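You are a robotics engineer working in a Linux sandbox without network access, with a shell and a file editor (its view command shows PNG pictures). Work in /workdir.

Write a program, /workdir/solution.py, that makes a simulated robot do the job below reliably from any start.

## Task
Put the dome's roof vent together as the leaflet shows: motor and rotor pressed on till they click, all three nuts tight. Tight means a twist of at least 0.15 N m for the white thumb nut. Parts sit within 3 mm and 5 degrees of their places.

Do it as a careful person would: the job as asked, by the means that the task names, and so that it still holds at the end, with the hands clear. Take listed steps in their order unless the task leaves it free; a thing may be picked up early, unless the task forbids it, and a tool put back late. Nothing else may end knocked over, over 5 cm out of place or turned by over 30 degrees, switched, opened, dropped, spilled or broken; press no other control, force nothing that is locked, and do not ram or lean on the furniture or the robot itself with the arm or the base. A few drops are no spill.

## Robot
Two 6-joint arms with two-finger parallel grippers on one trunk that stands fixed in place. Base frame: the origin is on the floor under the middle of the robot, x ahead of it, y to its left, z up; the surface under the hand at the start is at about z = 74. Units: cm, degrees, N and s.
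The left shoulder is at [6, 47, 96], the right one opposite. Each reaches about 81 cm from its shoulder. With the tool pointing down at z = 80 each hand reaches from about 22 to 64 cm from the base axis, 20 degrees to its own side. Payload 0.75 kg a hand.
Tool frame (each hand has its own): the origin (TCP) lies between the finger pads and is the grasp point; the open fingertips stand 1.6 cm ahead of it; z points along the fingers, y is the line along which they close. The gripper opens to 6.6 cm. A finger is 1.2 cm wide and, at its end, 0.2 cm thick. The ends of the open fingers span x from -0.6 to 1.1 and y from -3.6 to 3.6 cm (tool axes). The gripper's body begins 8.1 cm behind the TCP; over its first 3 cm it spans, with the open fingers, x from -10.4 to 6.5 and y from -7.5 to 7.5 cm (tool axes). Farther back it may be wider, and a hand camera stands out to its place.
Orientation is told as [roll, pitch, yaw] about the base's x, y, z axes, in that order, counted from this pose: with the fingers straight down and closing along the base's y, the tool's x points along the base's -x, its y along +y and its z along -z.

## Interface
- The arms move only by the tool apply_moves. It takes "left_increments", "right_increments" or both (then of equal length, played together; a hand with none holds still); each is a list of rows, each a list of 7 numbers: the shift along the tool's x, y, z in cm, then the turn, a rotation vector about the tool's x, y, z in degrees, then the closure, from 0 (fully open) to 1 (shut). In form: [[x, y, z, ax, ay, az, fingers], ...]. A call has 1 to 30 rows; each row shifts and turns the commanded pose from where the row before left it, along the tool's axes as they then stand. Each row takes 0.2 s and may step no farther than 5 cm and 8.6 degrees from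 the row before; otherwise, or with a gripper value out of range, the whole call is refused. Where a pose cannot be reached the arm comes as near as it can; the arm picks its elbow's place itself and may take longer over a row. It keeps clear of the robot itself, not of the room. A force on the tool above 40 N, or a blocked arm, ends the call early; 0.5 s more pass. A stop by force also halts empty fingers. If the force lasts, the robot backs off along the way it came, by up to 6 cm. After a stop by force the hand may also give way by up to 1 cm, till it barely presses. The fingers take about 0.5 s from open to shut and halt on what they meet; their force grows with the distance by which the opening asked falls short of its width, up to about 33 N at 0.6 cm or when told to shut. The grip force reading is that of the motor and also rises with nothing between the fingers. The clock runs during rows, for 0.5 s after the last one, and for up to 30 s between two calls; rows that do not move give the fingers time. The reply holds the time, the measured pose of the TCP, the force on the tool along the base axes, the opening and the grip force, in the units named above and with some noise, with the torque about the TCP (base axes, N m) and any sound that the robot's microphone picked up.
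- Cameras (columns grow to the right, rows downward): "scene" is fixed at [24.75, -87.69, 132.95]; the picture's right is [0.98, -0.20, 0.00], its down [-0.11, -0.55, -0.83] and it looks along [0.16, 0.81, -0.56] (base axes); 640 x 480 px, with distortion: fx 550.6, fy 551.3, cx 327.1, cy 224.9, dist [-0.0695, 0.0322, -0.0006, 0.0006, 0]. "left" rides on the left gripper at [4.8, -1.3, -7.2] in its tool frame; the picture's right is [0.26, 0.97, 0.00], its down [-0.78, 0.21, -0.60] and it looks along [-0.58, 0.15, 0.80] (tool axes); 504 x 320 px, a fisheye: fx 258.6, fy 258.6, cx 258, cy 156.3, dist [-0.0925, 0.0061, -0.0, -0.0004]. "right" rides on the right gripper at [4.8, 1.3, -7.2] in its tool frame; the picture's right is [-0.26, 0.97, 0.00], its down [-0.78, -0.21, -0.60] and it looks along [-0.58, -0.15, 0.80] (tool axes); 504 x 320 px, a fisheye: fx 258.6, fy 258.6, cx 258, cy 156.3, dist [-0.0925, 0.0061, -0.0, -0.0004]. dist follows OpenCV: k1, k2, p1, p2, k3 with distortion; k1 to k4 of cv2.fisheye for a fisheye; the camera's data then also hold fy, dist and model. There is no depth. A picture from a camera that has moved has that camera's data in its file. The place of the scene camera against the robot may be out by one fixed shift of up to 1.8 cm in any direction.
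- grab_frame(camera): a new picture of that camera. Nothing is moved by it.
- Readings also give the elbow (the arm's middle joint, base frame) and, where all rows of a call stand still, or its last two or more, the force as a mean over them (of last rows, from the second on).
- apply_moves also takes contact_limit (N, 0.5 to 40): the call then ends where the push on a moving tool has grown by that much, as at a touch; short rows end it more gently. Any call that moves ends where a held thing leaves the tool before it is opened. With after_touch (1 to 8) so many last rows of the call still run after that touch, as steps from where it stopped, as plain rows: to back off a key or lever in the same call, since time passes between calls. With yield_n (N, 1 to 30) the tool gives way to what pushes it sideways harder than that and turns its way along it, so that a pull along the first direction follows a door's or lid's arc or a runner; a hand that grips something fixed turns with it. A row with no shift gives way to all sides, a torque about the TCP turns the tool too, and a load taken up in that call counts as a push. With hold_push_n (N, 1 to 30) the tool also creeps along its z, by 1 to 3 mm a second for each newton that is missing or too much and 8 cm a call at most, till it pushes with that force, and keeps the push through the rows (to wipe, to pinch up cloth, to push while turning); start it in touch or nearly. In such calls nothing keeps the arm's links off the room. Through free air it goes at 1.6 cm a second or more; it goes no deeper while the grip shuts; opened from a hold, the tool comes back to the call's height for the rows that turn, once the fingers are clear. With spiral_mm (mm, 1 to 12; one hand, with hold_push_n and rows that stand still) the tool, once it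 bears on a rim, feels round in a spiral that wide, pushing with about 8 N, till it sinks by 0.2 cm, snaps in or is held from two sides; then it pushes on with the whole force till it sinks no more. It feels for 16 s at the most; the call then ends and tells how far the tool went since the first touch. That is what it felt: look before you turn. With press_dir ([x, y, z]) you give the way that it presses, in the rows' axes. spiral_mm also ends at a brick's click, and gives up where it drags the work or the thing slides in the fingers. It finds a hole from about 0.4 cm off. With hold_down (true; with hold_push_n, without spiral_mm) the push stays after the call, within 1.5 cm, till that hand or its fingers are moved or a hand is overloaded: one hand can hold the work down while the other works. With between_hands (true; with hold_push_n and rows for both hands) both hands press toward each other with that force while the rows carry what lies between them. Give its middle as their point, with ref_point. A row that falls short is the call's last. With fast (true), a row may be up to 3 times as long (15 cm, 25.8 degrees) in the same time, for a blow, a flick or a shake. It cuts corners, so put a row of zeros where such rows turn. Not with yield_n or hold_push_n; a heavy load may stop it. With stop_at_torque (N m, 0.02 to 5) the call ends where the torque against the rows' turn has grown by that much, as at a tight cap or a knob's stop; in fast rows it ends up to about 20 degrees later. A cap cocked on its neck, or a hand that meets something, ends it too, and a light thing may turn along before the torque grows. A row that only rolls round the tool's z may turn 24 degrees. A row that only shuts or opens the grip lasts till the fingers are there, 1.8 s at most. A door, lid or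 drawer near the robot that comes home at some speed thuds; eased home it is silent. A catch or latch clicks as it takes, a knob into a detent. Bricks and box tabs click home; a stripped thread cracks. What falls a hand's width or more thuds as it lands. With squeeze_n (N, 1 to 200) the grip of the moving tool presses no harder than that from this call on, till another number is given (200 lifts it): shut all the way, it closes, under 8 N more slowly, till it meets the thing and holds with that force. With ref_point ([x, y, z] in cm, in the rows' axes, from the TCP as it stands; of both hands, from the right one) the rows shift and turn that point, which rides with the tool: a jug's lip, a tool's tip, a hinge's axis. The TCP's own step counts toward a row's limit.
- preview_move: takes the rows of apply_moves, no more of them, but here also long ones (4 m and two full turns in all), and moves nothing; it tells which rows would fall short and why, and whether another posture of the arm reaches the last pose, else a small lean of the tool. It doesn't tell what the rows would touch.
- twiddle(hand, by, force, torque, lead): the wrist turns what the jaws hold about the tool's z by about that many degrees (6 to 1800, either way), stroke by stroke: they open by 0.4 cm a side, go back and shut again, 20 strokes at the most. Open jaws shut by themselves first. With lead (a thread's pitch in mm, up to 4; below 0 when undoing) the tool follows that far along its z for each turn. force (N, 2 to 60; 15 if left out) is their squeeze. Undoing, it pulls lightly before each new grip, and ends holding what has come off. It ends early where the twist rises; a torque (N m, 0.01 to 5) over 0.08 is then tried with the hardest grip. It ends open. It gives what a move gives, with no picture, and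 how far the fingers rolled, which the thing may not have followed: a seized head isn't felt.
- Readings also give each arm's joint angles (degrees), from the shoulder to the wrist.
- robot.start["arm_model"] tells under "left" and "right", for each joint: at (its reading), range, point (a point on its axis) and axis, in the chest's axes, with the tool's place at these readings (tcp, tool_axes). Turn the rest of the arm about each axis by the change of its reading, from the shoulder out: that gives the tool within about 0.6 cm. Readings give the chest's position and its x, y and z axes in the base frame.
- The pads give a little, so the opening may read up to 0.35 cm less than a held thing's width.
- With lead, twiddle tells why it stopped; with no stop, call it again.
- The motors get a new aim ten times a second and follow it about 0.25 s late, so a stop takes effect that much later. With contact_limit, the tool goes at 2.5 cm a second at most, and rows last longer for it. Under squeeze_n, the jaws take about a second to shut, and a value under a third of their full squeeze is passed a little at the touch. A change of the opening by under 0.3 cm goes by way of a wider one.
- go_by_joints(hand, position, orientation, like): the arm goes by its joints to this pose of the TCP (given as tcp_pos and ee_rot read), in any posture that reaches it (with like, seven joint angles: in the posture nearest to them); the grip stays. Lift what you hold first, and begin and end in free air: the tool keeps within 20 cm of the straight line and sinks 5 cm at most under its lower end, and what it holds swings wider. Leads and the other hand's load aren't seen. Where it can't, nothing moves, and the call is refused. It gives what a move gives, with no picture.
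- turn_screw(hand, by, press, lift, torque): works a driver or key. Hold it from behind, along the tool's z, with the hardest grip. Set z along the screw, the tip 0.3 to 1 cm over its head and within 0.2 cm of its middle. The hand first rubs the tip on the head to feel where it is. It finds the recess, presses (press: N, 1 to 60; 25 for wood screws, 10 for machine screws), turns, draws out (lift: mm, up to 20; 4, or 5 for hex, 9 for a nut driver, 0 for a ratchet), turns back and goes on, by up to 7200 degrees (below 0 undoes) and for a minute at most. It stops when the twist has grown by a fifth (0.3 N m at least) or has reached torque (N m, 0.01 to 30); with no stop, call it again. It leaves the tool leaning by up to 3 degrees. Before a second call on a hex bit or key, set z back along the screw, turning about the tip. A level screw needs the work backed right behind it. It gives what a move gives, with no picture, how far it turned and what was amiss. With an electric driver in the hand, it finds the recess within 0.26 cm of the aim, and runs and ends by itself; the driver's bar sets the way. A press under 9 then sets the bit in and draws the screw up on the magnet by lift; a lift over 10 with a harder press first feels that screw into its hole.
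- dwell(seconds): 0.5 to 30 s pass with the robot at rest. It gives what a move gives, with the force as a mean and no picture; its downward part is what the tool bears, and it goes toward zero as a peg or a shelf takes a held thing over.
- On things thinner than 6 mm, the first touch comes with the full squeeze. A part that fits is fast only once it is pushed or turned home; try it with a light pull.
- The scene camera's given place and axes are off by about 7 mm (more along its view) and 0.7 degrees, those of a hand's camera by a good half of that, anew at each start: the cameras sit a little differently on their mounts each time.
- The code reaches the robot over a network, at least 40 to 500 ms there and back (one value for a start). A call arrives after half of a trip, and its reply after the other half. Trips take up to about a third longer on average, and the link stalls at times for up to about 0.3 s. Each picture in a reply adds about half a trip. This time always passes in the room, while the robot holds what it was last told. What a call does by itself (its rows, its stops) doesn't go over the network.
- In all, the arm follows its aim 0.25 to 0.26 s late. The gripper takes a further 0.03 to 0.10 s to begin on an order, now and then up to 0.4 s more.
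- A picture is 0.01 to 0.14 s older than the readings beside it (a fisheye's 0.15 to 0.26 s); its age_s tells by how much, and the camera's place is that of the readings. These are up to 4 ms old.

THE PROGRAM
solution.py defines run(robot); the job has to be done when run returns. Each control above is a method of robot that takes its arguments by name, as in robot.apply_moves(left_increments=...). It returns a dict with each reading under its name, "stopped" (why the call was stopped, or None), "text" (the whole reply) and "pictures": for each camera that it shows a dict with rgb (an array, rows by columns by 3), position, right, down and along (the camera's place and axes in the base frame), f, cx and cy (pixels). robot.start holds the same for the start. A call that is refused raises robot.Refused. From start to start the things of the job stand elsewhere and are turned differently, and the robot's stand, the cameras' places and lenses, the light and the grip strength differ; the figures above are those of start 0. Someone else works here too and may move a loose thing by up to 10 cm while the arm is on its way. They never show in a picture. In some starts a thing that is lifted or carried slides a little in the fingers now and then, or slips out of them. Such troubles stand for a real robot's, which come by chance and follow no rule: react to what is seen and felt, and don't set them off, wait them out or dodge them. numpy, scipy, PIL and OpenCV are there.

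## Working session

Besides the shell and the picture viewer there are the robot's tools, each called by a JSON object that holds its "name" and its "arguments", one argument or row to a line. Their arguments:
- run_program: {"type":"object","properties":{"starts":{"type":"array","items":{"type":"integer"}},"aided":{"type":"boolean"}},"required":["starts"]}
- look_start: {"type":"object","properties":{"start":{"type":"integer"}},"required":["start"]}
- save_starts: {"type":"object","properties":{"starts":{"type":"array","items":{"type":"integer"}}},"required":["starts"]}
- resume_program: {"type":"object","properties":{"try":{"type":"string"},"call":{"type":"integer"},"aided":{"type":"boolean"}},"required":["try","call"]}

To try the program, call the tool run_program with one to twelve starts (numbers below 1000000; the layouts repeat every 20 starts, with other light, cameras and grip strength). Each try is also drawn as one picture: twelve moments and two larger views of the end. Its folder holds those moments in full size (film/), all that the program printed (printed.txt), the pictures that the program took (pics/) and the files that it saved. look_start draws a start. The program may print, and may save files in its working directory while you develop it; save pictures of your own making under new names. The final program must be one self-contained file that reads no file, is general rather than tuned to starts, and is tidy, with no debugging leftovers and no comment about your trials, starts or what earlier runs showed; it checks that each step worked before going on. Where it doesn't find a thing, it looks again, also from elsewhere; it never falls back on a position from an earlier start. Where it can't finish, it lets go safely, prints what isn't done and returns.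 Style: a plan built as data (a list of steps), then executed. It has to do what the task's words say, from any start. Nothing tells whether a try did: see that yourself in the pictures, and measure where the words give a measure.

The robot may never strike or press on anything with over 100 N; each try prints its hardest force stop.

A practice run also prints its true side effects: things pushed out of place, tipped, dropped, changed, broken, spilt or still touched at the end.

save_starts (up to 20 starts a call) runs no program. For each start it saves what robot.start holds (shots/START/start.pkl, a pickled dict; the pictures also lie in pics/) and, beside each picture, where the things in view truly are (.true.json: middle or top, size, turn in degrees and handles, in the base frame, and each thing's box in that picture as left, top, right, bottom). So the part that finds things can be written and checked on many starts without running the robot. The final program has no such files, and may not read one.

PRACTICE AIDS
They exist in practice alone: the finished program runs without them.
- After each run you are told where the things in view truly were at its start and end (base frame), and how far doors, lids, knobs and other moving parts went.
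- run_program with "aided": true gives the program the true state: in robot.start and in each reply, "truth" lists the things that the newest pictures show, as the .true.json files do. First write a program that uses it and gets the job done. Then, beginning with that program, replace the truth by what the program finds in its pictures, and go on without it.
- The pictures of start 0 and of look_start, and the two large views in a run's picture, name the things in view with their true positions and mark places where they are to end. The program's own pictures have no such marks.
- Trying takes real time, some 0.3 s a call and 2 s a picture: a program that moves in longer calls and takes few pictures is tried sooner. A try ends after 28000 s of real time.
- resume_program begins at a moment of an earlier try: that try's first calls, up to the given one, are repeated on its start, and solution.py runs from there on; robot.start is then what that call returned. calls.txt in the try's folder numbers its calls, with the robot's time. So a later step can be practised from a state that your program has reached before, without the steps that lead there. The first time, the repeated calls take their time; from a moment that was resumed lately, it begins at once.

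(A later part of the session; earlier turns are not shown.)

```bash
cd /workdir; sed -n '/== screw the first/,$p' runs/026_start43/out.txt | grep -v "^   [0-9]* gauge" | sed -e 's/(right hand): the torque.*//' | cut -c1-170 | head -130
```

```text
== screw the first nut tight
> 140 165.3 draw_nearer [-3.4   5.89  0.  ]
> 147 177.2 let_go right 5
   152 overlook True 0.88/219  TRUE [47.1, -15.4, 77.8] y-93 t0 b[-0.1  0.2 -0.1  2.2]
> 152 182.5 start_nut 1
> 152 182.5 take right nut [27.79 -1.06 73.99] y-0.0 t[0. 0.]
   164 take True r0.92 r0.93 r0.98 r0.96 r0.58 r0.57 r0.67 0.90/78 0.85/78 0.88/53 G [ 0.28 -0.02  2.16] [-0.1  0.6] TRUE [28.2, -0.8, 74.9] y-76 t0 | [47.1, -15.4, 77.8]
> 166 201.3 insert [-3.4   5.89  0.  ] 198.05 0.28
   177 stroke False  G [ 0.28 -0.01  2.15] [0.7 0.7] TRUE [54.0, -15.7, 82.0] y73 t0 | [47.2, -15.5, 77.8] y-92 t0 
   181 see_nut [-3.41  5.88  7.15] y0.0 t[-0.2  0. ] 0.91/200 0.75/77  TRUE [54.0, -15.7, 82.0] y73 t0 | [47.2, -15.5, 77.8] y-92 t0 
   186 stroke False  G [0.22 0.   2.16] [0.4 0.2] TRUE [54.1, -15.7, 81.9] y118 t0 | [47.3, -15.5, 77.8] y-92 t0 
   190 see_nut [-3.42  5.89  7.06] y0.0 t[-0.5  0.1] 0.91/207 0.75/77  TRUE [54.1, -15.7, 81.9] y118 t0 | [47.3, -15.5, 77.8] y-92 t0 
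   195 stroke False  G [0.37 0.   2.23] [-0.4 -0.1] TRUE [54.3, -15.7, 81.8] y163 t0 | [47.5, -15.7, 77.8] y-90 t0 
   199 see_nut [-3.42  5.88  6.98] y-0.0 t[-0.3 -0.1] 0.91/208 0.75/77  TRUE [54.3, -15.7, 81.8] y163 t0 | [47.5, -15.7, 77.8] y-90 t0 
   202 stroke False  G [0.22 0.   2.37] [-0.1 -0.5] TRUE [54.5, -15.7, 81.7] y-154 t0 | [47.7, -16.1, 77.8] y-87 t0 
   206 see_nut [-3.42  5.87  6.87] y-0.0 t[-0.5 -0.5] 0.91/205 0.74/78  TRUE [54.5, -15.7, 81.7] y-154 t0 | [47.7, -16.1, 77.8] y-87 t0 
   210 stroke False  G [0.27 0.   2.33] [0.3 0.1] TRUE [54.8, -15.7, 81.6] y-108 t0 | [48.0, -16.5, 77.8] y-84 t0 
   214 see_nut [-3.44  5.86  6.8 ] y-0.0 t[-0.9 -0.6] 0.87/209 0.76/78  TRUE [54.8, -15.7, 81.6] y-108 t0 | [48.0, -16.5, 77.8] y-84 t0 
   219 stroke False  G [0.25 0.   2.02] [-0.2  0. ] TRUE [55.0, -15.9, 81.6] y-63 t0 | [48.2, -16.6, 77.8] y-83 t0 
   223 see_nut [-3.45  5.88  6.65] y0.0 t[-1.3  0.1] 0.86/197 0.72/77  TRUE [55.2, -15.7, 81.5] y-63 t0 | [48.4, -16.5, 77.8] y-83 t0 
   ! 231 300.3 apply_moves {'stopped': 'stopped in row 18 
   244 wring False  G [0.2  0.   2.29] [0.2 0.1] TRUE [55.4, -15.7, 81.5] y153 t0 | [48.6, -16.0, 77.8] y-87 t0 
   ! 246 315.3 apply_moves {'stopped': 'stopped in row 3 
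   259 wring False  G [0.2  0.   2.29] [0.2 0.1] TRUE [55.7, -15.5, 81.5] y146 t0 | [48.9, -15.9, 77.8] y-87 t0 
   ! 261 330.4 apply_moves {'stopped': 'stopped in row 3 
   274 wring False  G [0.2  0.   2.29] [0.2 0.1] TRUE [55.9, -15.4, 81.5] y139 t0 | [49.1, -15.4, 77.8] y-90 t0 
   ! 276 345.6 apply_moves {'stopped': 'stopped in row 4 
   289 wring False  G [0.2  0.   2.29] [0.2 0.1] TRUE [56.2, -15.2, 81.5] y127 t0 | [49.5, -14.4, 77.8] y-97 t0 
   ! 291 360.9 apply_moves {'stopped': 'stopped in row 4 
   304 wring False  G [0.2  0.   2.29] [0.2 0.1] TRUE [56.6, -15.0, 81.5] y114 t0 | [50.0, -13.5, 77.8] y-103 t0 
   ! 306 376.0 apply_moves {'stopped': 'stopped in row 3 
   319 wring True  G [0.2  0.   2.29] [0.2 0.1] TRUE [56.9, -14.9, 81.5] y104 t0 | [50.5, -12.7, 77.8] y-109 t0 
   319 stroke True  G [0.2  0.   2.29] [0.2 0.1] TRUE [56.9, -14.9, 81.5] y104 t0 | [50.5, -12.7, 77.8] y-109 t0 
> 319 388.7 let_go right 3
   324 see_nut RAISED 0.20/48  TRUE [56.9, -14.8, 81.5] y104 t0 | [50.5, -12.7, 77.8] y-108 t0 
screw the first nut tight: the housing was not seen where it had stood
> 324 393.1 recover
   326 overlook False 0.18/221  TRUE [50.5, -12.7, 77.8] y-108 t0 b[-0.1  0.2 -0.4  2.3]
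   330 overlook True 0.86/291  TRUE [50.5, -12.7, 77.8] y-108 t0 b[-0.1  0.2 -0.3  1.9]
> 330 403.4 draw_nearer [-3.4   5.89  0.  ]
> 336 412.0 let_go right 5
   341 overlook True 0.89/200  TRUE [48.4, -14.5, 77.8] y-108 t0 b[-0.1  0.2 -0.   1.7]
   344 see_nut [-3.37  5.92  6.54] y-0.0 t[0.7 0.7] 0.88/215 0.74/78  TRUE [54.8, -16.6, 81.5] y104 t0 | [48.4, -14.5, 77.8] y-108 t0 
   348 see_nut [-3.37  5.92  6.56] y-0.0 t[0.6 0.9] 0.89/217 0.75/77  TRUE [54.8, -16.6, 81.5] y104 t0 | [48.4, -14.5, 77.8] y-108 t0 
   355 see_nut [-3.37  5.94  6.62] y-0.0 t[0.5 1.4] 0.85/189 0.70/77  TRUE [54.8, -16.6, 81.5] y104 t0 | [48.4, -14.5, 77.8] y-108 t0 
   ! 359 443.1 apply_moves {'stopped': 'stopped in row 26 
   372 wring False  G [0.24 0.   2.21] [-0.  -0.1] TRUE [54.9, -16.6, 81.5] y23 t0 | [48.4, -14.4, 77.8] y-108 t0 
   ! 374 458.1 apply_moves {'stopped': 'stopped in row 3 
   387 wring True  G [0.24 0.   2.21] [-0.  -0.1] TRUE [54.9, -16.5, 81.5] y21 t0 | [48.4, -14.4, 77.8] y-108 t0 
   387 stroke True  G [0.24 0.   2.21] [-0.  -0.1] TRUE [54.9, -16.5, 81.5] y21 t0 | [48.4, -14.4, 77.8] y-108 t0 
> 387 470.4 let_go right 3
   392 see_nut [-3.37  5.93  6.65] y-0.0 t[1. 1.] 0.90/141 0.81/77  TRUE [54.9, -16.6, 81.5] y20 t0 | [48.4, -14.4, 77.8] y-108 t0 
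CHECK 6 392 t 475.3 real 837 lag [-0.2 -1.6 -0.5 -0.2 -0.1  0.5  0.2  1.1  0.4  0.3  0.2  0.8]
== screw the second nut tight
> 392 475.3 draw_nearer [-3.4  -5.89  0.  ]
> 392 475.3 start_nut 2
> 392 475.3 take right nut [34.54 -1.52 73.93] y0.0 t[-0. -0.]
   403 take True r0.91 r0.91 0.89/77 0.84/77 0.90/56 G [0.16 0.01 2.11] [0.2 0.1] TRUE [35.2, -1.1, 74.9] y-124 t0 | [48.4, -14.4, 77.8] y-108 t0 
> 405 492.8 insert [-3.4  -5.89  0.  ] 209.10 0.28
   422 stroke False  G [ 0.11 -0.03  2.21] [0.2 0.5] TRUE [47.1, -7.7, 82.0] y56 t0 | [48.4, -14.4, 77.8] y-109 t0 
   426 see_nut [-3.37 -5.86  7.13] y-0.0 t[0.5 0.9] 0.72/150 0.68/77  TRUE [47.1, -7.7, 82.0] y56 t0 | [48.4, -14.4, 77.8] y-109 t0 
   430 stroke False  G [0.23 0.   2.21] [0.  0.1] TRUE [47.2, -7.6, 81.9] y86 t0 | [48.3, -14.3, 77.8] y-110 t0 
   434 see_nut [-3.38 -5.85  7.08] y-0.0 t[0.4 1.1] 0.74/143 0.67/77  TRUE [47.2, -7.6, 81.9] y86 t0 | [48.3, -14.3, 77.8] y-110 t0 
   439 stroke False  G [0.12 0.   2.43] [0.4 0. ] TRUE [47.2, -7.2, 81.8] y127 t0 | [48.2, -14.0, 77.8] y-112 t0 
   443 see_nut [-3.38 -5.85  6.99] y-0.0 t[0.5 1. ] 0.71/139 0.68/77  TRUE [47.2, -7.2, 81.8] y127 t0 | [48.2, -14.0, 77.8] y-112 t0 
   447 stroke False  G [0.21 0.   2.11] [0.1 0.1] TRUE [47.2, -7.2, 81.7] y174 t0 | [48.1, -13.9, 77.8] y-112 t0 
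   451 see_nut [-3.37 -5.85  6.9 ] y-0.0 t[0.8 1.1] 0.73/132 0.66/77  TRUE [47.2, -7.2, 81.7] y174 t0 | [48.1, -13.9, 77.8] y-112 t0 
   455 stroke False  G [0.15 0.   2.38] [0.4 0.1] TRUE [47.3, -7.1, 81.6] y-142 t0 | [48.1, -13.8, 77.8] y-113 t0 
   459 see_nut [-3.38 -5.85  6.83] y-0.0 t[0.3 1.1] 0.73/145 0.66/77  TRUE [47.3, -7.1, 81.6] y-142 t0 | [48.1, -13.8, 77.8] y-113 t0 
   464 stroke False  G [0.21 0.   2.47] [ 0.3 -0.4] TRUE [47.4, -6.8, 81.6] y-96 t0 | [48.0, -13.6, 77.8] y-115 t0 
   468 see_nut [-3.38 -5.85  6.74] y-0.0 t[0.7 1. ] 0.73/140 0.73/78  TRUE [47.4, -6.8, 81.6] y-96 t0 | [48.0, -13.6, 77.8] y-115 t0 
   ! 476 601.6 apply_moves {'stopped': 'stopped in row 7 
   489 wring False  G [0.3  0.   2.13] [-0.   0.2] TRUE [47.5, -6.5, 81.5] y66 t0 | [47.7, -13.3, 77.8] y-118 t0 
   ! 491 616.8 apply_moves {'stopped': 'stopped in row 3 
   504 wring False  G [0.3  0.   2.13] [-0.   0.2] TRUE [47.6, -6.3, 81.5] y56 t0 | [47.6, -13.1, 77.8] y-120 t0 
   ! 506 632.2 apply_moves {'stopped': 'stopped in row 3 
   519 wring False  G [0.3  0.   2.13] [-0.   0.2] TRUE [47.7, -6.1, 81.5] y46 t0 | [47.4, -12.9, 77.8] y-122 t0 
   ! 521 647.1 apply_moves {'stopped': 'stopped in row 3 
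   534 wring False  G [0.3  0.   2.13] [-0.   0.2] TRUE [47.7, -5.9, 81.5] y37 t0 | [47.2, -12.7, 77.8] y-124 t0 
   ! 536 662.0 apply_moves {'stopped': 'stopped in row 3 
   549 wring False  G [0.3  0.   2.13] [-0.   0.2] TRUE [47.9, -5.7, 81.5] y28 t0 | [47.1, -12.5, 77.8] y-126 t0 
   ! 551 677.2 apply_moves {'stopped': 'stopped in row 3 
   564 wring False  G [0.3  0.   2.13] [-0.   0.2] TRUE [47.9, -5.5, 81.5] y19 t0 | [46.9, -12.2, 77.8] y-128 t0 
   ! 566 692.3 apply_moves {'stopped': 'stopped in row 3 
   579 wring False  G [0.3  0.   2.13] [-0.   0.2] TRUE [48.1, -5.1, 81.5] y8 t0 | [46.5, -11.8, 77.8] y-133 t0 
   ! 581 707.5 apply_moves {'stopped': 'stopped in row 4 
   594 wring False  G [0.3  0.   2.13] [-0.   0.2] TRUE [48.2, -4.5, 81.5] y-3 t0 | [45.7, -10.9, 77.8] y-141 t0 
   ! 596 723.3 apply_moves {'stopped': 'stopped in row 5 
   609 wring False  G [0.3  0.   2.13] [-0.   0.2] TRUE [48.5, -3.7, 81.5] y-19 t0 | [44.7, -9.4, 77.8] y-154 t0 
   ! 611 739.1 apply_moves {'stopped': 'stopped in row 5 
   624 wring False  G [0.3  0.   2.13] [-0.   0.2] TRUE [48.9, -3.0, 81.5] y-35 t0 | [43.8, -7.5, 77.8] y-169 t0 
   624 stroke False  G [0.3  0.   2.13] [-0.   0.2] TRUE [48.9, -3.0, 81.5] y-35 t0 | [43.8, -7.5, 77.8] y-169 t0 
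   628 see_nut RAISED 0.10/80  TRUE [49.0, -2.5, 81.5] y-35 t0 | [43.9, -7.0, 77.8] y-168 t0 
screw the second nut tight: the housing was not seen where it had stood
> 628 757.4 recover
> 628 757.4 let_go right 5
   634 overlook False 0.11/252  TRUE [45.3, -13.7, 81.5] y-39 t0 | [43.9, -7.0, 77.8] y-168 t0 b[-0.2  0.3 -0.2  1.7]
   638 overlook True 0.83/295  TRUE [43.9, -7.0, 77.8] y-168 t0 b[-0.2  0.5 -0.2  1.5]
> 638 774.0 draw_nearer [-3.4  -5.89  0.  ]
> 643 783.0 let_go right 5
   648 overlook True 0.65/199  TRUE [41.0, -8.7, 77.8] y-152 t0 b[-0.4  0.7  0.   1. ]
> 653 795.8 let_go right 5
   658 overlook True 0.68/183  TRUE [41.0, -8.7, 77.8] y-152 t0 b[-0.4  0.7 -0.1  0.9]
> 663 808.7 let_go right 5
   668 overlook True 0.67/183  TRUE [41.0, -8.7, 77.8] y-152 t0 b[-0.5  0.8 -0.1  0.9]
screw the second nut tight: the housing stands out of reach
> 668 814.2 recover
   670 overlook True 0.64/223  TRUE [41.0, -8.7, 77.8] y-152 t0 b[-0.5  0.8 -0.1  1.1]
> 670 815.8 draw_nearer [-3.4  -5.89  0.  ]
> 675 823.1 let_go right 5
   680 overlook True 0.68/183  TRUE [41.1, -8.8, 77.8] y-151 t0 b[-0.5  0.8 -0.1  0.9]
> 685 835.5 let_go right 5
   690 overlook True 0.68/181  TRUE [41.2, -8.8, 77.8] y-151 t0 b[-0.7  1.1 -0.1  0.7]
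> 696 848.6 let_go right 5
   701 overlook True 0.67/185  TRUE [41.2, -8.9, 77.8] y-151 t0 b[-0.6  1.1 -0.1  0.8]
screw the second nut tight: the housing stands out of reach
> 701 854.1 recover
   703 overlook True 0.64/222  TRUE [41.2, -8.9, 77.8] y-151 t0 b[-0.6  1.1 -0.2  1. ]
> 703 855.9 draw_nearer [-3.4  -5.89  0.  ]
> 709 863.5 let_go right 5
   714 overlook True 0.67/184  TRUE [41.3, -8.9, 77.8] y-150 t0 b[-0.6  1.1 -0.1  0.7]
> 719 875.9 let_go right 5
   724 overlook True 0.67/183  TRUE [41.3, -8.9, 77.8] y-150 t0 b[-0.6  1.1 -0.1  0.8]
> 731 890.1 let_go right 5
   736 overlook True 0.67/180  TRUE [41.4, -9.0, 77.8] y-150 t0 b[-0.6  1.1 -0.   0.7]
screw the second nut tight: the housing stands out of reach
Not done: screw the second nut tight; screw the third nut tight; take the hands clear
CHECK 8 736 t 895.3 real 1692 lag [-0.  -1.3 -0.6  0.1  0.1  0.5  0.2  1.   0.2  0.4  0.6  0.6]
== take the hands clear
> 736 895.3 recover
```

```bash
cd /workdir; cat > dev/mv.py <<'EOF'
import sys,re
# mv.py run a-b,c-d : compact moves
rng=[tuple(map(int,x.split('-'))) for x in sys.argv[2].split(',')]
for l in open('/workdir/runs/%s/moves.txt'%sys.argv[1]):
    n=int(l.split()[0])
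    if any(a<=n<=b for a,b in rng):
        l=re.sub(r'oint=\[[^\]]*\]','',l).replace('ents=','').replace(', ',' ');p=l.split(' ',3)
        print(p[0],'/'.join(p[2].split('/')[-2:]),re.sub(r"\{'stopped': 'stopped in (row \d+).*",r'STOP \1',p[3].rstrip())[:150])
EOF
python3 dev/mv.py 026_start43 228-245,474-489,596-603; grep -n "wring\|stroke\|overlook" runs/026_start44/out.txt | cut -c1-150
```

```text
228 bear/move r 2 [55.11 -15.51 82.84] [-1.0 2.4 -162.6] F [2.9 2.3 13.0] T [-0.21 0.16 0.01] w 2.37 23.1
229 stroke/roll r 5  rque=0.25 [55.22 -15.42 82.7] [-1.9 -1.4 93.1] F [-15.0 -9.0 6.9] T [0.06 -0.15 0.01] w 2.25 19.9
230 bear/move r 4 [55.29 -15.4 82.66] [-2.0 -1.5 92.8] F [-5.6 -3.2 14.8] T [-0.24 0.28 -0.01] w 2.25 20.3
231 stroke/roll r 30  rque=0.2 [55.33 -15.37 82.3] [-0.3 -2.6 44.4] F [-1.5 -1.0 2.2] T [-0.17 -0.25 -0.1] w 2.23 19.8 STOP row 18
232 bear/move r 4 [55.39 -15.36 82.29] [-0.3 -2.8 44.9] F [-4.8 -4.4 13.0] T [-0.22 0.54 0.03] w 2.23 19.5
233 wring/roll r 1  [55.41 -15.35 82.28] [-0.4 -2.9 45.0] F [0.8 0.5 19.2] T [-0.25 0.67 0.12] w 2.23 19.2
234 wring/roll r 1  [55.4 -15.35 82.29] [-0.4 -2.9 44.4] F [-15.7 -10.0 9.7] T [0.13 0.22 0.23] w 2.23 19.4
235 wring/roll r 1  [55.42 -15.35 82.29] [-0.5 -3.1 44.0] F [1.0 0.2 17.3] T [-0.26 0.76 0.31] w 2.23 19.8
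236 wring/roll r 1  [55.43 -15.33 82.3] [-0.4 -2.9 43.3] F [-16.9 -9.9 10.0] T [-0.04 0.04 0.18] w 2.23 19.6
237 wring/roll r 1  [55.44 -15.31 82.3] [-0.3 -3.0 42.2] F [-14.8 -9.9 9.7] T [-0.07 -0.02 0.14] w 2.23 19.7
238 wring/roll r 1  [55.46 -15.28 82.29] [-0.3 -3.2 41.8] F [0.9 1.4 17.1] T [-0.33 0.61 0.28] w 2.23 19.5
239 wring/roll r 1  [55.48 -15.26 82.3] [-0.3 -3.1 41.0] F [-17.3 -9.2 10.1] T [-0.02 -0.04 0.18] w 2.23 19.6
240 wring/roll r 1  [55.48 -15.25 82.3] [-0.2 -3.1 40.1] F [-12.5 -7.6 8.3] T [-0.27 -0.01 0.14] w 2.23 19.5
241 wring/roll r 1  [55.49 -15.24 82.3] [-0.2 -3.1 39.7] F [-12.8 -8.4 8.6] T [-0.26 0.0 0.22] w 2.23 19.3
242 wring/roll r 1  [55.5 -15.24 82.3] [-0.2 -3.2 39.3] F [-12.4 -8.1 9.0] T [-0.23 0.03 0.21] w 2.23 19.9
243 wring/roll r 1  [55.51 -15.24 82.3] [-0.1 -3.2 38.5] F [-12.9 -7.6 10.1] T [-0.21 0.02 0.24] w 2.23 19.5
244 wring/roll r 1  [55.51 -15.25 82.29] [-0.1 -3.2 37.8] F [-11.6 -6.5 9.9] T [-0.24 0.13 0.25] w 2.23 20.2
245 bear/move r 4 [55.57 -15.21 82.29] [-0.1 -3.3 38.1] F [-8.9 -5.6 12.7] T [-0.26 0.54 -0.05] w 2.23 19.6
474 stroke/roll r 30  rque=0.2 [47.43 -6.23 82.25] [0.9 -1.5 17.0] F [-7.0 -6.3 11.9] T [0.12 0.26 0.15] w 2.23 22.7
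475 bear/move r 4 [47.44 -6.23 82.25] [1.0 -1.5 16.7] F [-7.1 -7.9 12.6] T [-0.04 0.2 -0.02] w 2.23 22.7
476 stroke/roll r 30  rque=0.2 [47.44 -6.21 82.28] [1.3 -1.3 3.2] F [-6.3 -4.3 -1.8] T [0.25 -0.24 -0.14] w 2.23 23.1 STOP row 7
477 bear/move r 4 [47.48 -6.2 82.25] [1.5 -1.1 3.5] F [-1.6 -1.8 16.2] T [-0.51 0.28 0.06] w 2.23 22.6
478 wring/roll r 1  [47.51 -6.15 82.28] [1.6 -1.1 3.0] F [-13.8 -12.6 13.8] T [-0.06 -0.05 0.12] w 2.23 22.9
479 wring/roll r 1  [47.5 -6.1 82.26] [1.6 -1.1 2.3] F [-13.6 -13.2 12.5] T [0.03 -0.06 0.1] w 2.23 23.1
480 wring/roll r 1  [47.51 -6.08 82.26] [1.6 -1.1 1.8] F [-8.9 -8.1 12.3] T [-0.05 0.04 0.09] w 2.23 22.7
481 wring/roll r 1  [47.51 -6.08 82.26] [1.6 -1.1 1.3] F [-8.9 -8.6 13.7] T [-0.01 0.07 0.17] w 2.23 23.4
482 wring/roll r 1  [47.52 -6.07 82.26] [1.6 -1.0 0.5] F [-12.0 -12.6 12.0] T [-0.12 -0.21 0.16] w 2.23 23.1
483 wring/roll r 1  [47.52 -6.07 82.26] [1.7 -1.0 -0.3] F [-8.0 -8.1 13.1] T [-0.13 0.15 0.16] w 2.23 22.4
484 wring/roll r 1  [47.53 -6.06 82.26] [1.7 -1.0 -0.6] F [2.3 2.9 17.9] T [-0.26 0.37 0.17] w 2.23 22.9
485 wring/roll r 1  [47.54 -6.06 82.26] [1.7 -1.0 -1.4] F [2.2 1.5 17.1] T [-0.31 0.34 0.2] w 2.23 23.1
486 wring/roll r 1  [47.54 -6.06 82.26] [1.7 -1.0 -2.0] F [0.9 0.7 17.7] T [-0.33 0.31 0.18] w 2.23 22.4
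487 wring/roll r 1  [47.54 -6.06 82.26] [1.7 -1.0 -2.7] F [2.0 1.5 17.8] T [-0.27 0.35 0.23] w 2.23 22.6
488 wring/roll r 1  [47.54 -6.06 82.26] [1.7 -0.9 -3.3] F [-1.5 1.5 16.1] T [-0.34 0.22 0.22] w 2.23 22.9
489 wring/roll r 1  [47.54 -6.06 82.26] [1.7 -0.9 -4.0] F [1.8 0.1 17.7] T [-0.31 0.31 0.26] w 2.23 23.0
596 stroke/roll r 14  rque=0.2 [48.38 -3.95 82.52] [-0.1 9.4 -81.7] F [-12.4 -11.5 -2.1] T [0.12 -0.17 -0.12] w 2.23 22.8 STOP row 5
597 bear/move r 4 [48.41 -3.78 82.37] [-0.4 9.9 -81.8] F [-2.2 -2.3 12.8] T [-0.35 0.16 -0.03] w 2.23 22.7
598 wring/roll r 1  [48.47 -3.68 82.36] [-0.2 10.2 -82.3] F [-3.2 -3.5 16.0] T [-0.14 0.01 0.03] w 2.23 22.4
599 wring/roll r 1  [48.5 -3.68 82.37] [-0.4 10.4 -82.8] F [-6.7 -7.3 11.3] T [-0.22 0.02 0.05] w 2.23 22.7
600 wring/roll r 1  [48.51 -3.65 82.37] [-0.5 10.4 -83.3] F [-10.8 -10.4 9.5] T [0.14 -0.21 0.05] w 2.23 23.2
601 wring/roll r 1  [48.55 -3.62 82.36] [-0.5 10.5 -83.9] F [3.7 3.3 16.2] T [-0.32 0.06 0.11] w 2.23 23.4
602 wring/roll r 1  [48.55 -3.6 82.37] [-0.5 10.5 -84.4] F [0.2 -1.1 13.1] T [-0.04 -0.08 0.13] w 2.23 23.1
603 wring/roll r 1  [48.56 -3.54 82.35] [-0.6 10.5 -85.4] F [5.9 5.3 15.5] T [-0.1 -0.1 0.17] w 2.23 22.9
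4:   5 overlook True 0.86/365  TRUE [48.2, -14.2, 77.8] y-90 t0 b[ 0.1 -0.2  1.  -2.4]
15:   19 overlook True 0.86/389  TRUE [48.2, -14.2, 77.8] y-90 t0 b[ 0.1 -0.2  1.1 -2.4]
76:   164 overlook True 0.89/188  TRUE [46.0, -16.3, 77.8] y-94 t0 b[ 0.  -0.1  1.2 -2.5]
85:   188 stroke False  G [ 0.31 -0.    2.12] [1.  0.1] TRUE [53.1, -16.6, 82.0] y118 t0 | [46.3, -16.5, 77.8] y-91 t0 
87:   196 stroke False  G [0.1  0.   2.57] [-0.2 -1.1] TRUE [53.2, -16.4, 81.9] y151 t0 | [46.4, -16.4, 77.8] y-90 t0 
90:   208 stroke False  G [0.26 0.   2.11] [0.1 0.2] TRUE [53.3, -16.4, 81.8] y-176 t0 | [46.5, -16.4, 77.8] y-90 t0 
92:   218 stroke False  G [0.23 0.   2.21] [0.2 0. ] TRUE [53.3, -16.4, 81.7] y-148 t0 | [46.5, -16.4, 77.8] y-90 t0 
94:   226 stroke False  G [0.37 0.   2.34] [-0.4 -0.2] TRUE [53.4, -16.3, 81.6] y-108 t0 | [46.6, -16.4, 77.8] y-89 t0 
96:   234 stroke False  G [0.22 0.   2.22] [0.2 0.1] TRUE [53.4, -16.3, 81.5] y-76 t0 | [46.6, -16.4, 77.8] y-89 t0 
99:   259 wring True  G [0.22 0.   2.24] [0.1 0.2] TRUE [53.6, -16.2, 81.5] y53 t0 | [46.8, -15.8, 77.8] y-93 t0 
100:   259 stroke True  G [0.22 0.   2.24] [0.1 0.2] TRUE [53.6, -16.2, 81.5] y53 t0 | [46.8, -15.8, 77.8] y-93 t0 
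114:   296 stroke False  G [ 0.33 -0.02  2.14] [0.4 0.4] TRUE [43.6, -9.8, 82.0] y94 t0 | [46.8, -15.8, 77.8] y-93 t0 
116:   304 stroke False  G [0.38 0.   2.23] [ 0.2 -0. ] TRUE [43.6, -9.8, 81.9] y130 t0 | [46.8, -15.8, 77.8] y-93 t0 
118:   313 stroke False  G [0.03 0.   2.26] [0.2 0.2] TRUE [43.7, -9.7, 81.8] y161 t0 | [46.8, -15.8, 77.8] y-93 t0 
120:   322 stroke False  G [0.17 0.   2.2 ] [0.5 0.2] TRUE [43.7, -9.7, 81.7] y-170 t0 | [46.8, -15.8, 77.8] y-93 t0 
122:   331 stroke False  G [0.18 0.   2.2 ] [0.5 0. ] TRUE [43.7, -9.7, 81.6] y-140 t0 | [46.8, -15.8, 77.8] y-93 t0 
124:   341 stroke False  G [0.42 0.   2.  ] [-0.5  0.2] TRUE [43.7, -9.7, 81.5] y-107 t0 | [46.8, -15.8, 77.8] y-93 t0 
127:   367 wring False  G [0.29 0.   2.24] [0.1 0.2] TRUE [43.8, -9.6, 81.5] y43 t0 | [46.8, -15.7, 77.8] y-94 t0 
129:   380 wring True  G [0.29 0.   2.24] [0.1 0.2] TRUE [43.8, -9.6, 81.5] y39 t0 | [46.7, -15.7, 77.8] y-94 t0 
130:   380 stroke True  G [0.29 0.   2.24] [0.1 0.2] TRUE [43.8, -9.6, 81.5] y39 t0 | [46.7, -15.7, 77.8] y-94 t0 
145:   413 stroke False  G [0.39 0.01 2.16] [-0.2 -0.3] TRUE [42.8, -21.3, 82.0] y77 t0 | [46.7, -15.7, 77.8] y-95 t0 
147:   422 stroke False  G [0.26 0.   2.17] [0.3 0.2] TRUE [42.8, -21.3, 81.9] y120 t0 | [46.7, -15.7, 77.8] y-95 t0 
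149:   430 stroke False  G [0.32 0.   2.31] [-0.5 -1. ] TRUE [42.8, -21.2, 81.8] y164 t0 | [46.7, -15.6, 77.8] y-95 t0 
151:   439 stroke False  G [0.26 0.   2.08] [-0.1 -0.1] TRUE [42.8, -21.2, 81.7] y-164 t0 | [46.7, -15.6, 77.8] y-95 t0 
153:   448 stroke False  G [0.24 0.   2.23] [0.1 0.1] TRUE [42.8, -21.2, 81.6] y-134 t0 | [46.6, -15.7, 77.8] y-95 t0 
155:   456 stroke False  G [0.26 0.   2.21] [0.2 0. ] TRUE [42.8, -21.2, 81.5] y-103 t0 | [46.6, -15.6, 77.8] y-95 t0 
158:   481 wring True  G [0.25 0.   2.38] [-0.3 -0.8] TRUE [42.7, -21.2, 81.5] y23 t0 | [46.6, -15.6, 77.8] y-95 t0 
159:   481 stroke True  G [0.25 0.   2.38] [-0.3 -0.8] TRUE [42.7, -21.2, 81.5] y23 t0 | [46.6, -15.6, 77.8] y-95 t0 
```

```bash
cd /workdir; ls runs/026_start44/film; python3 -c "
from PIL import Image
import glob
fs=sorted(glob.glob('runs/026_start44/film/*'))
print([Image.open(f).size for f in fs])"
```

```text
00_0s.png
01_26s.png
02_65s.png
03_88s.png
04_114s.png
05_162s.png
06_204s.png
07_282s.png
08_355s.png
09_438s.png
10_611s.png
11_660s.png
[(640, 400), (640, 400), (640, 400), (640, 400), (640, 400), (640, 400), (640, 400), (640, 400), (640, 400), (640, 400), (640, 400), (640, 400)]
```

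View /workdir/runs/026_start44/film.png

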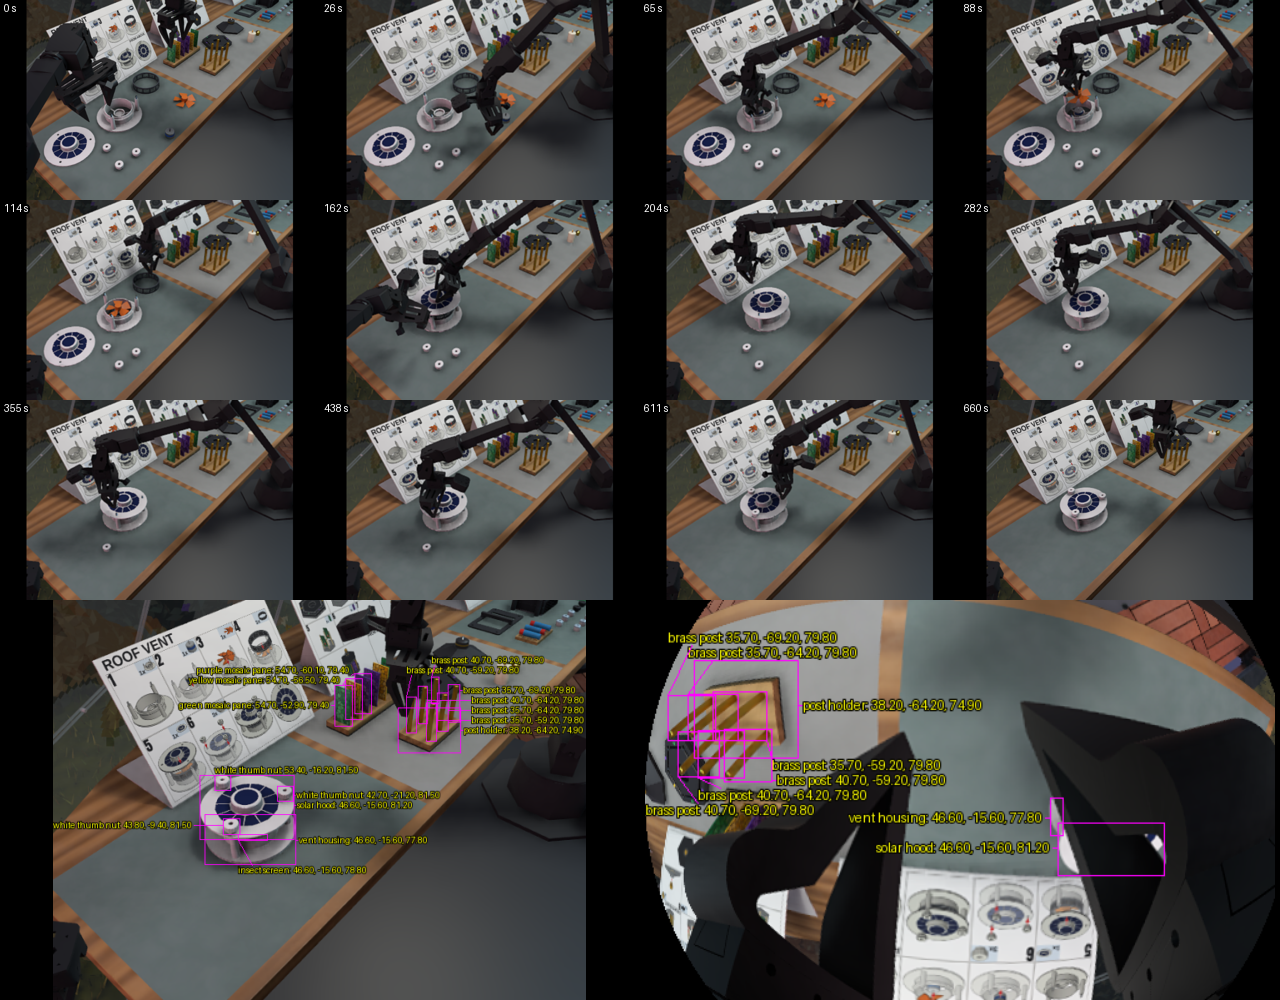

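```bash
cd /workdir; python3 -c "
import cv2,numpy as np
ims=[]
for f,b in (('05_162s',(40,80,330,280)),('07_282s',(140,30,430,230)),('09_438s',(140,50,430,250)),('10_611s',(180,60,470,260))):
    im=cv2.imread('runs/026_start44/film/%s.png'%f)[b[1]:b[3],b[0]:b[2]]
    ims.append(cv2.resize((255*(im/255.)**.5).astype(np.uint8),None,fx=2,fy=2,interpolation=cv2.INTER_CUBIC))
cv2.imwrite('pics/b.png',np.vstack([np.hstack(ims[:2]),np.hstack(ims[2:])]))"
python3 - <<'EOF'
import pickle
s=pickle.load(open('/workdir/shots/0/start.pkl','rb'))
print(s['arm_model']['left'])
EOF
```

```text
{'at': [57.0, 41.13, 0.0, 47.25, 0.09, 92.55, 56.89], 'range': [[-175.0, 175.0], [-104.0, 70.0], [0.0, 0.0], [2.0, 178.0], [-175.0, 175.0], [-105.0, 126.0], [-175.0, 175.0]], 'point': [[6.0, 47.0, -4.8], [6.0, 47.0, 0.0], [6.0, 47.0, 0.0], [19.19, 26.69, 18.68], [30.08, 9.92, 19.25], [35.53, 1.54, 19.53], [35.42, 1.67, 9.06]], 'axis': [[0.0, 0.0, -1.0], [0.8386, 0.5447, 0.0], [0.0, 0.0, 0.0], [0.8386, 0.5447, 0.0], [-0.5445, 0.8383, -0.0283], [0.8387, 0.5446, -0.0016], [0.0102, -0.0127, 0.9999]], 'slides': [False, False, False, False, False, False, False], 'tcp': [35.33, 1.79, -0.44], 'tool_axes': [[-1.0, 0.001, 0.0094], [0.0011, 0.9999, 0.0127], [-0.0094, 0.0127, -0.9999]]}
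```

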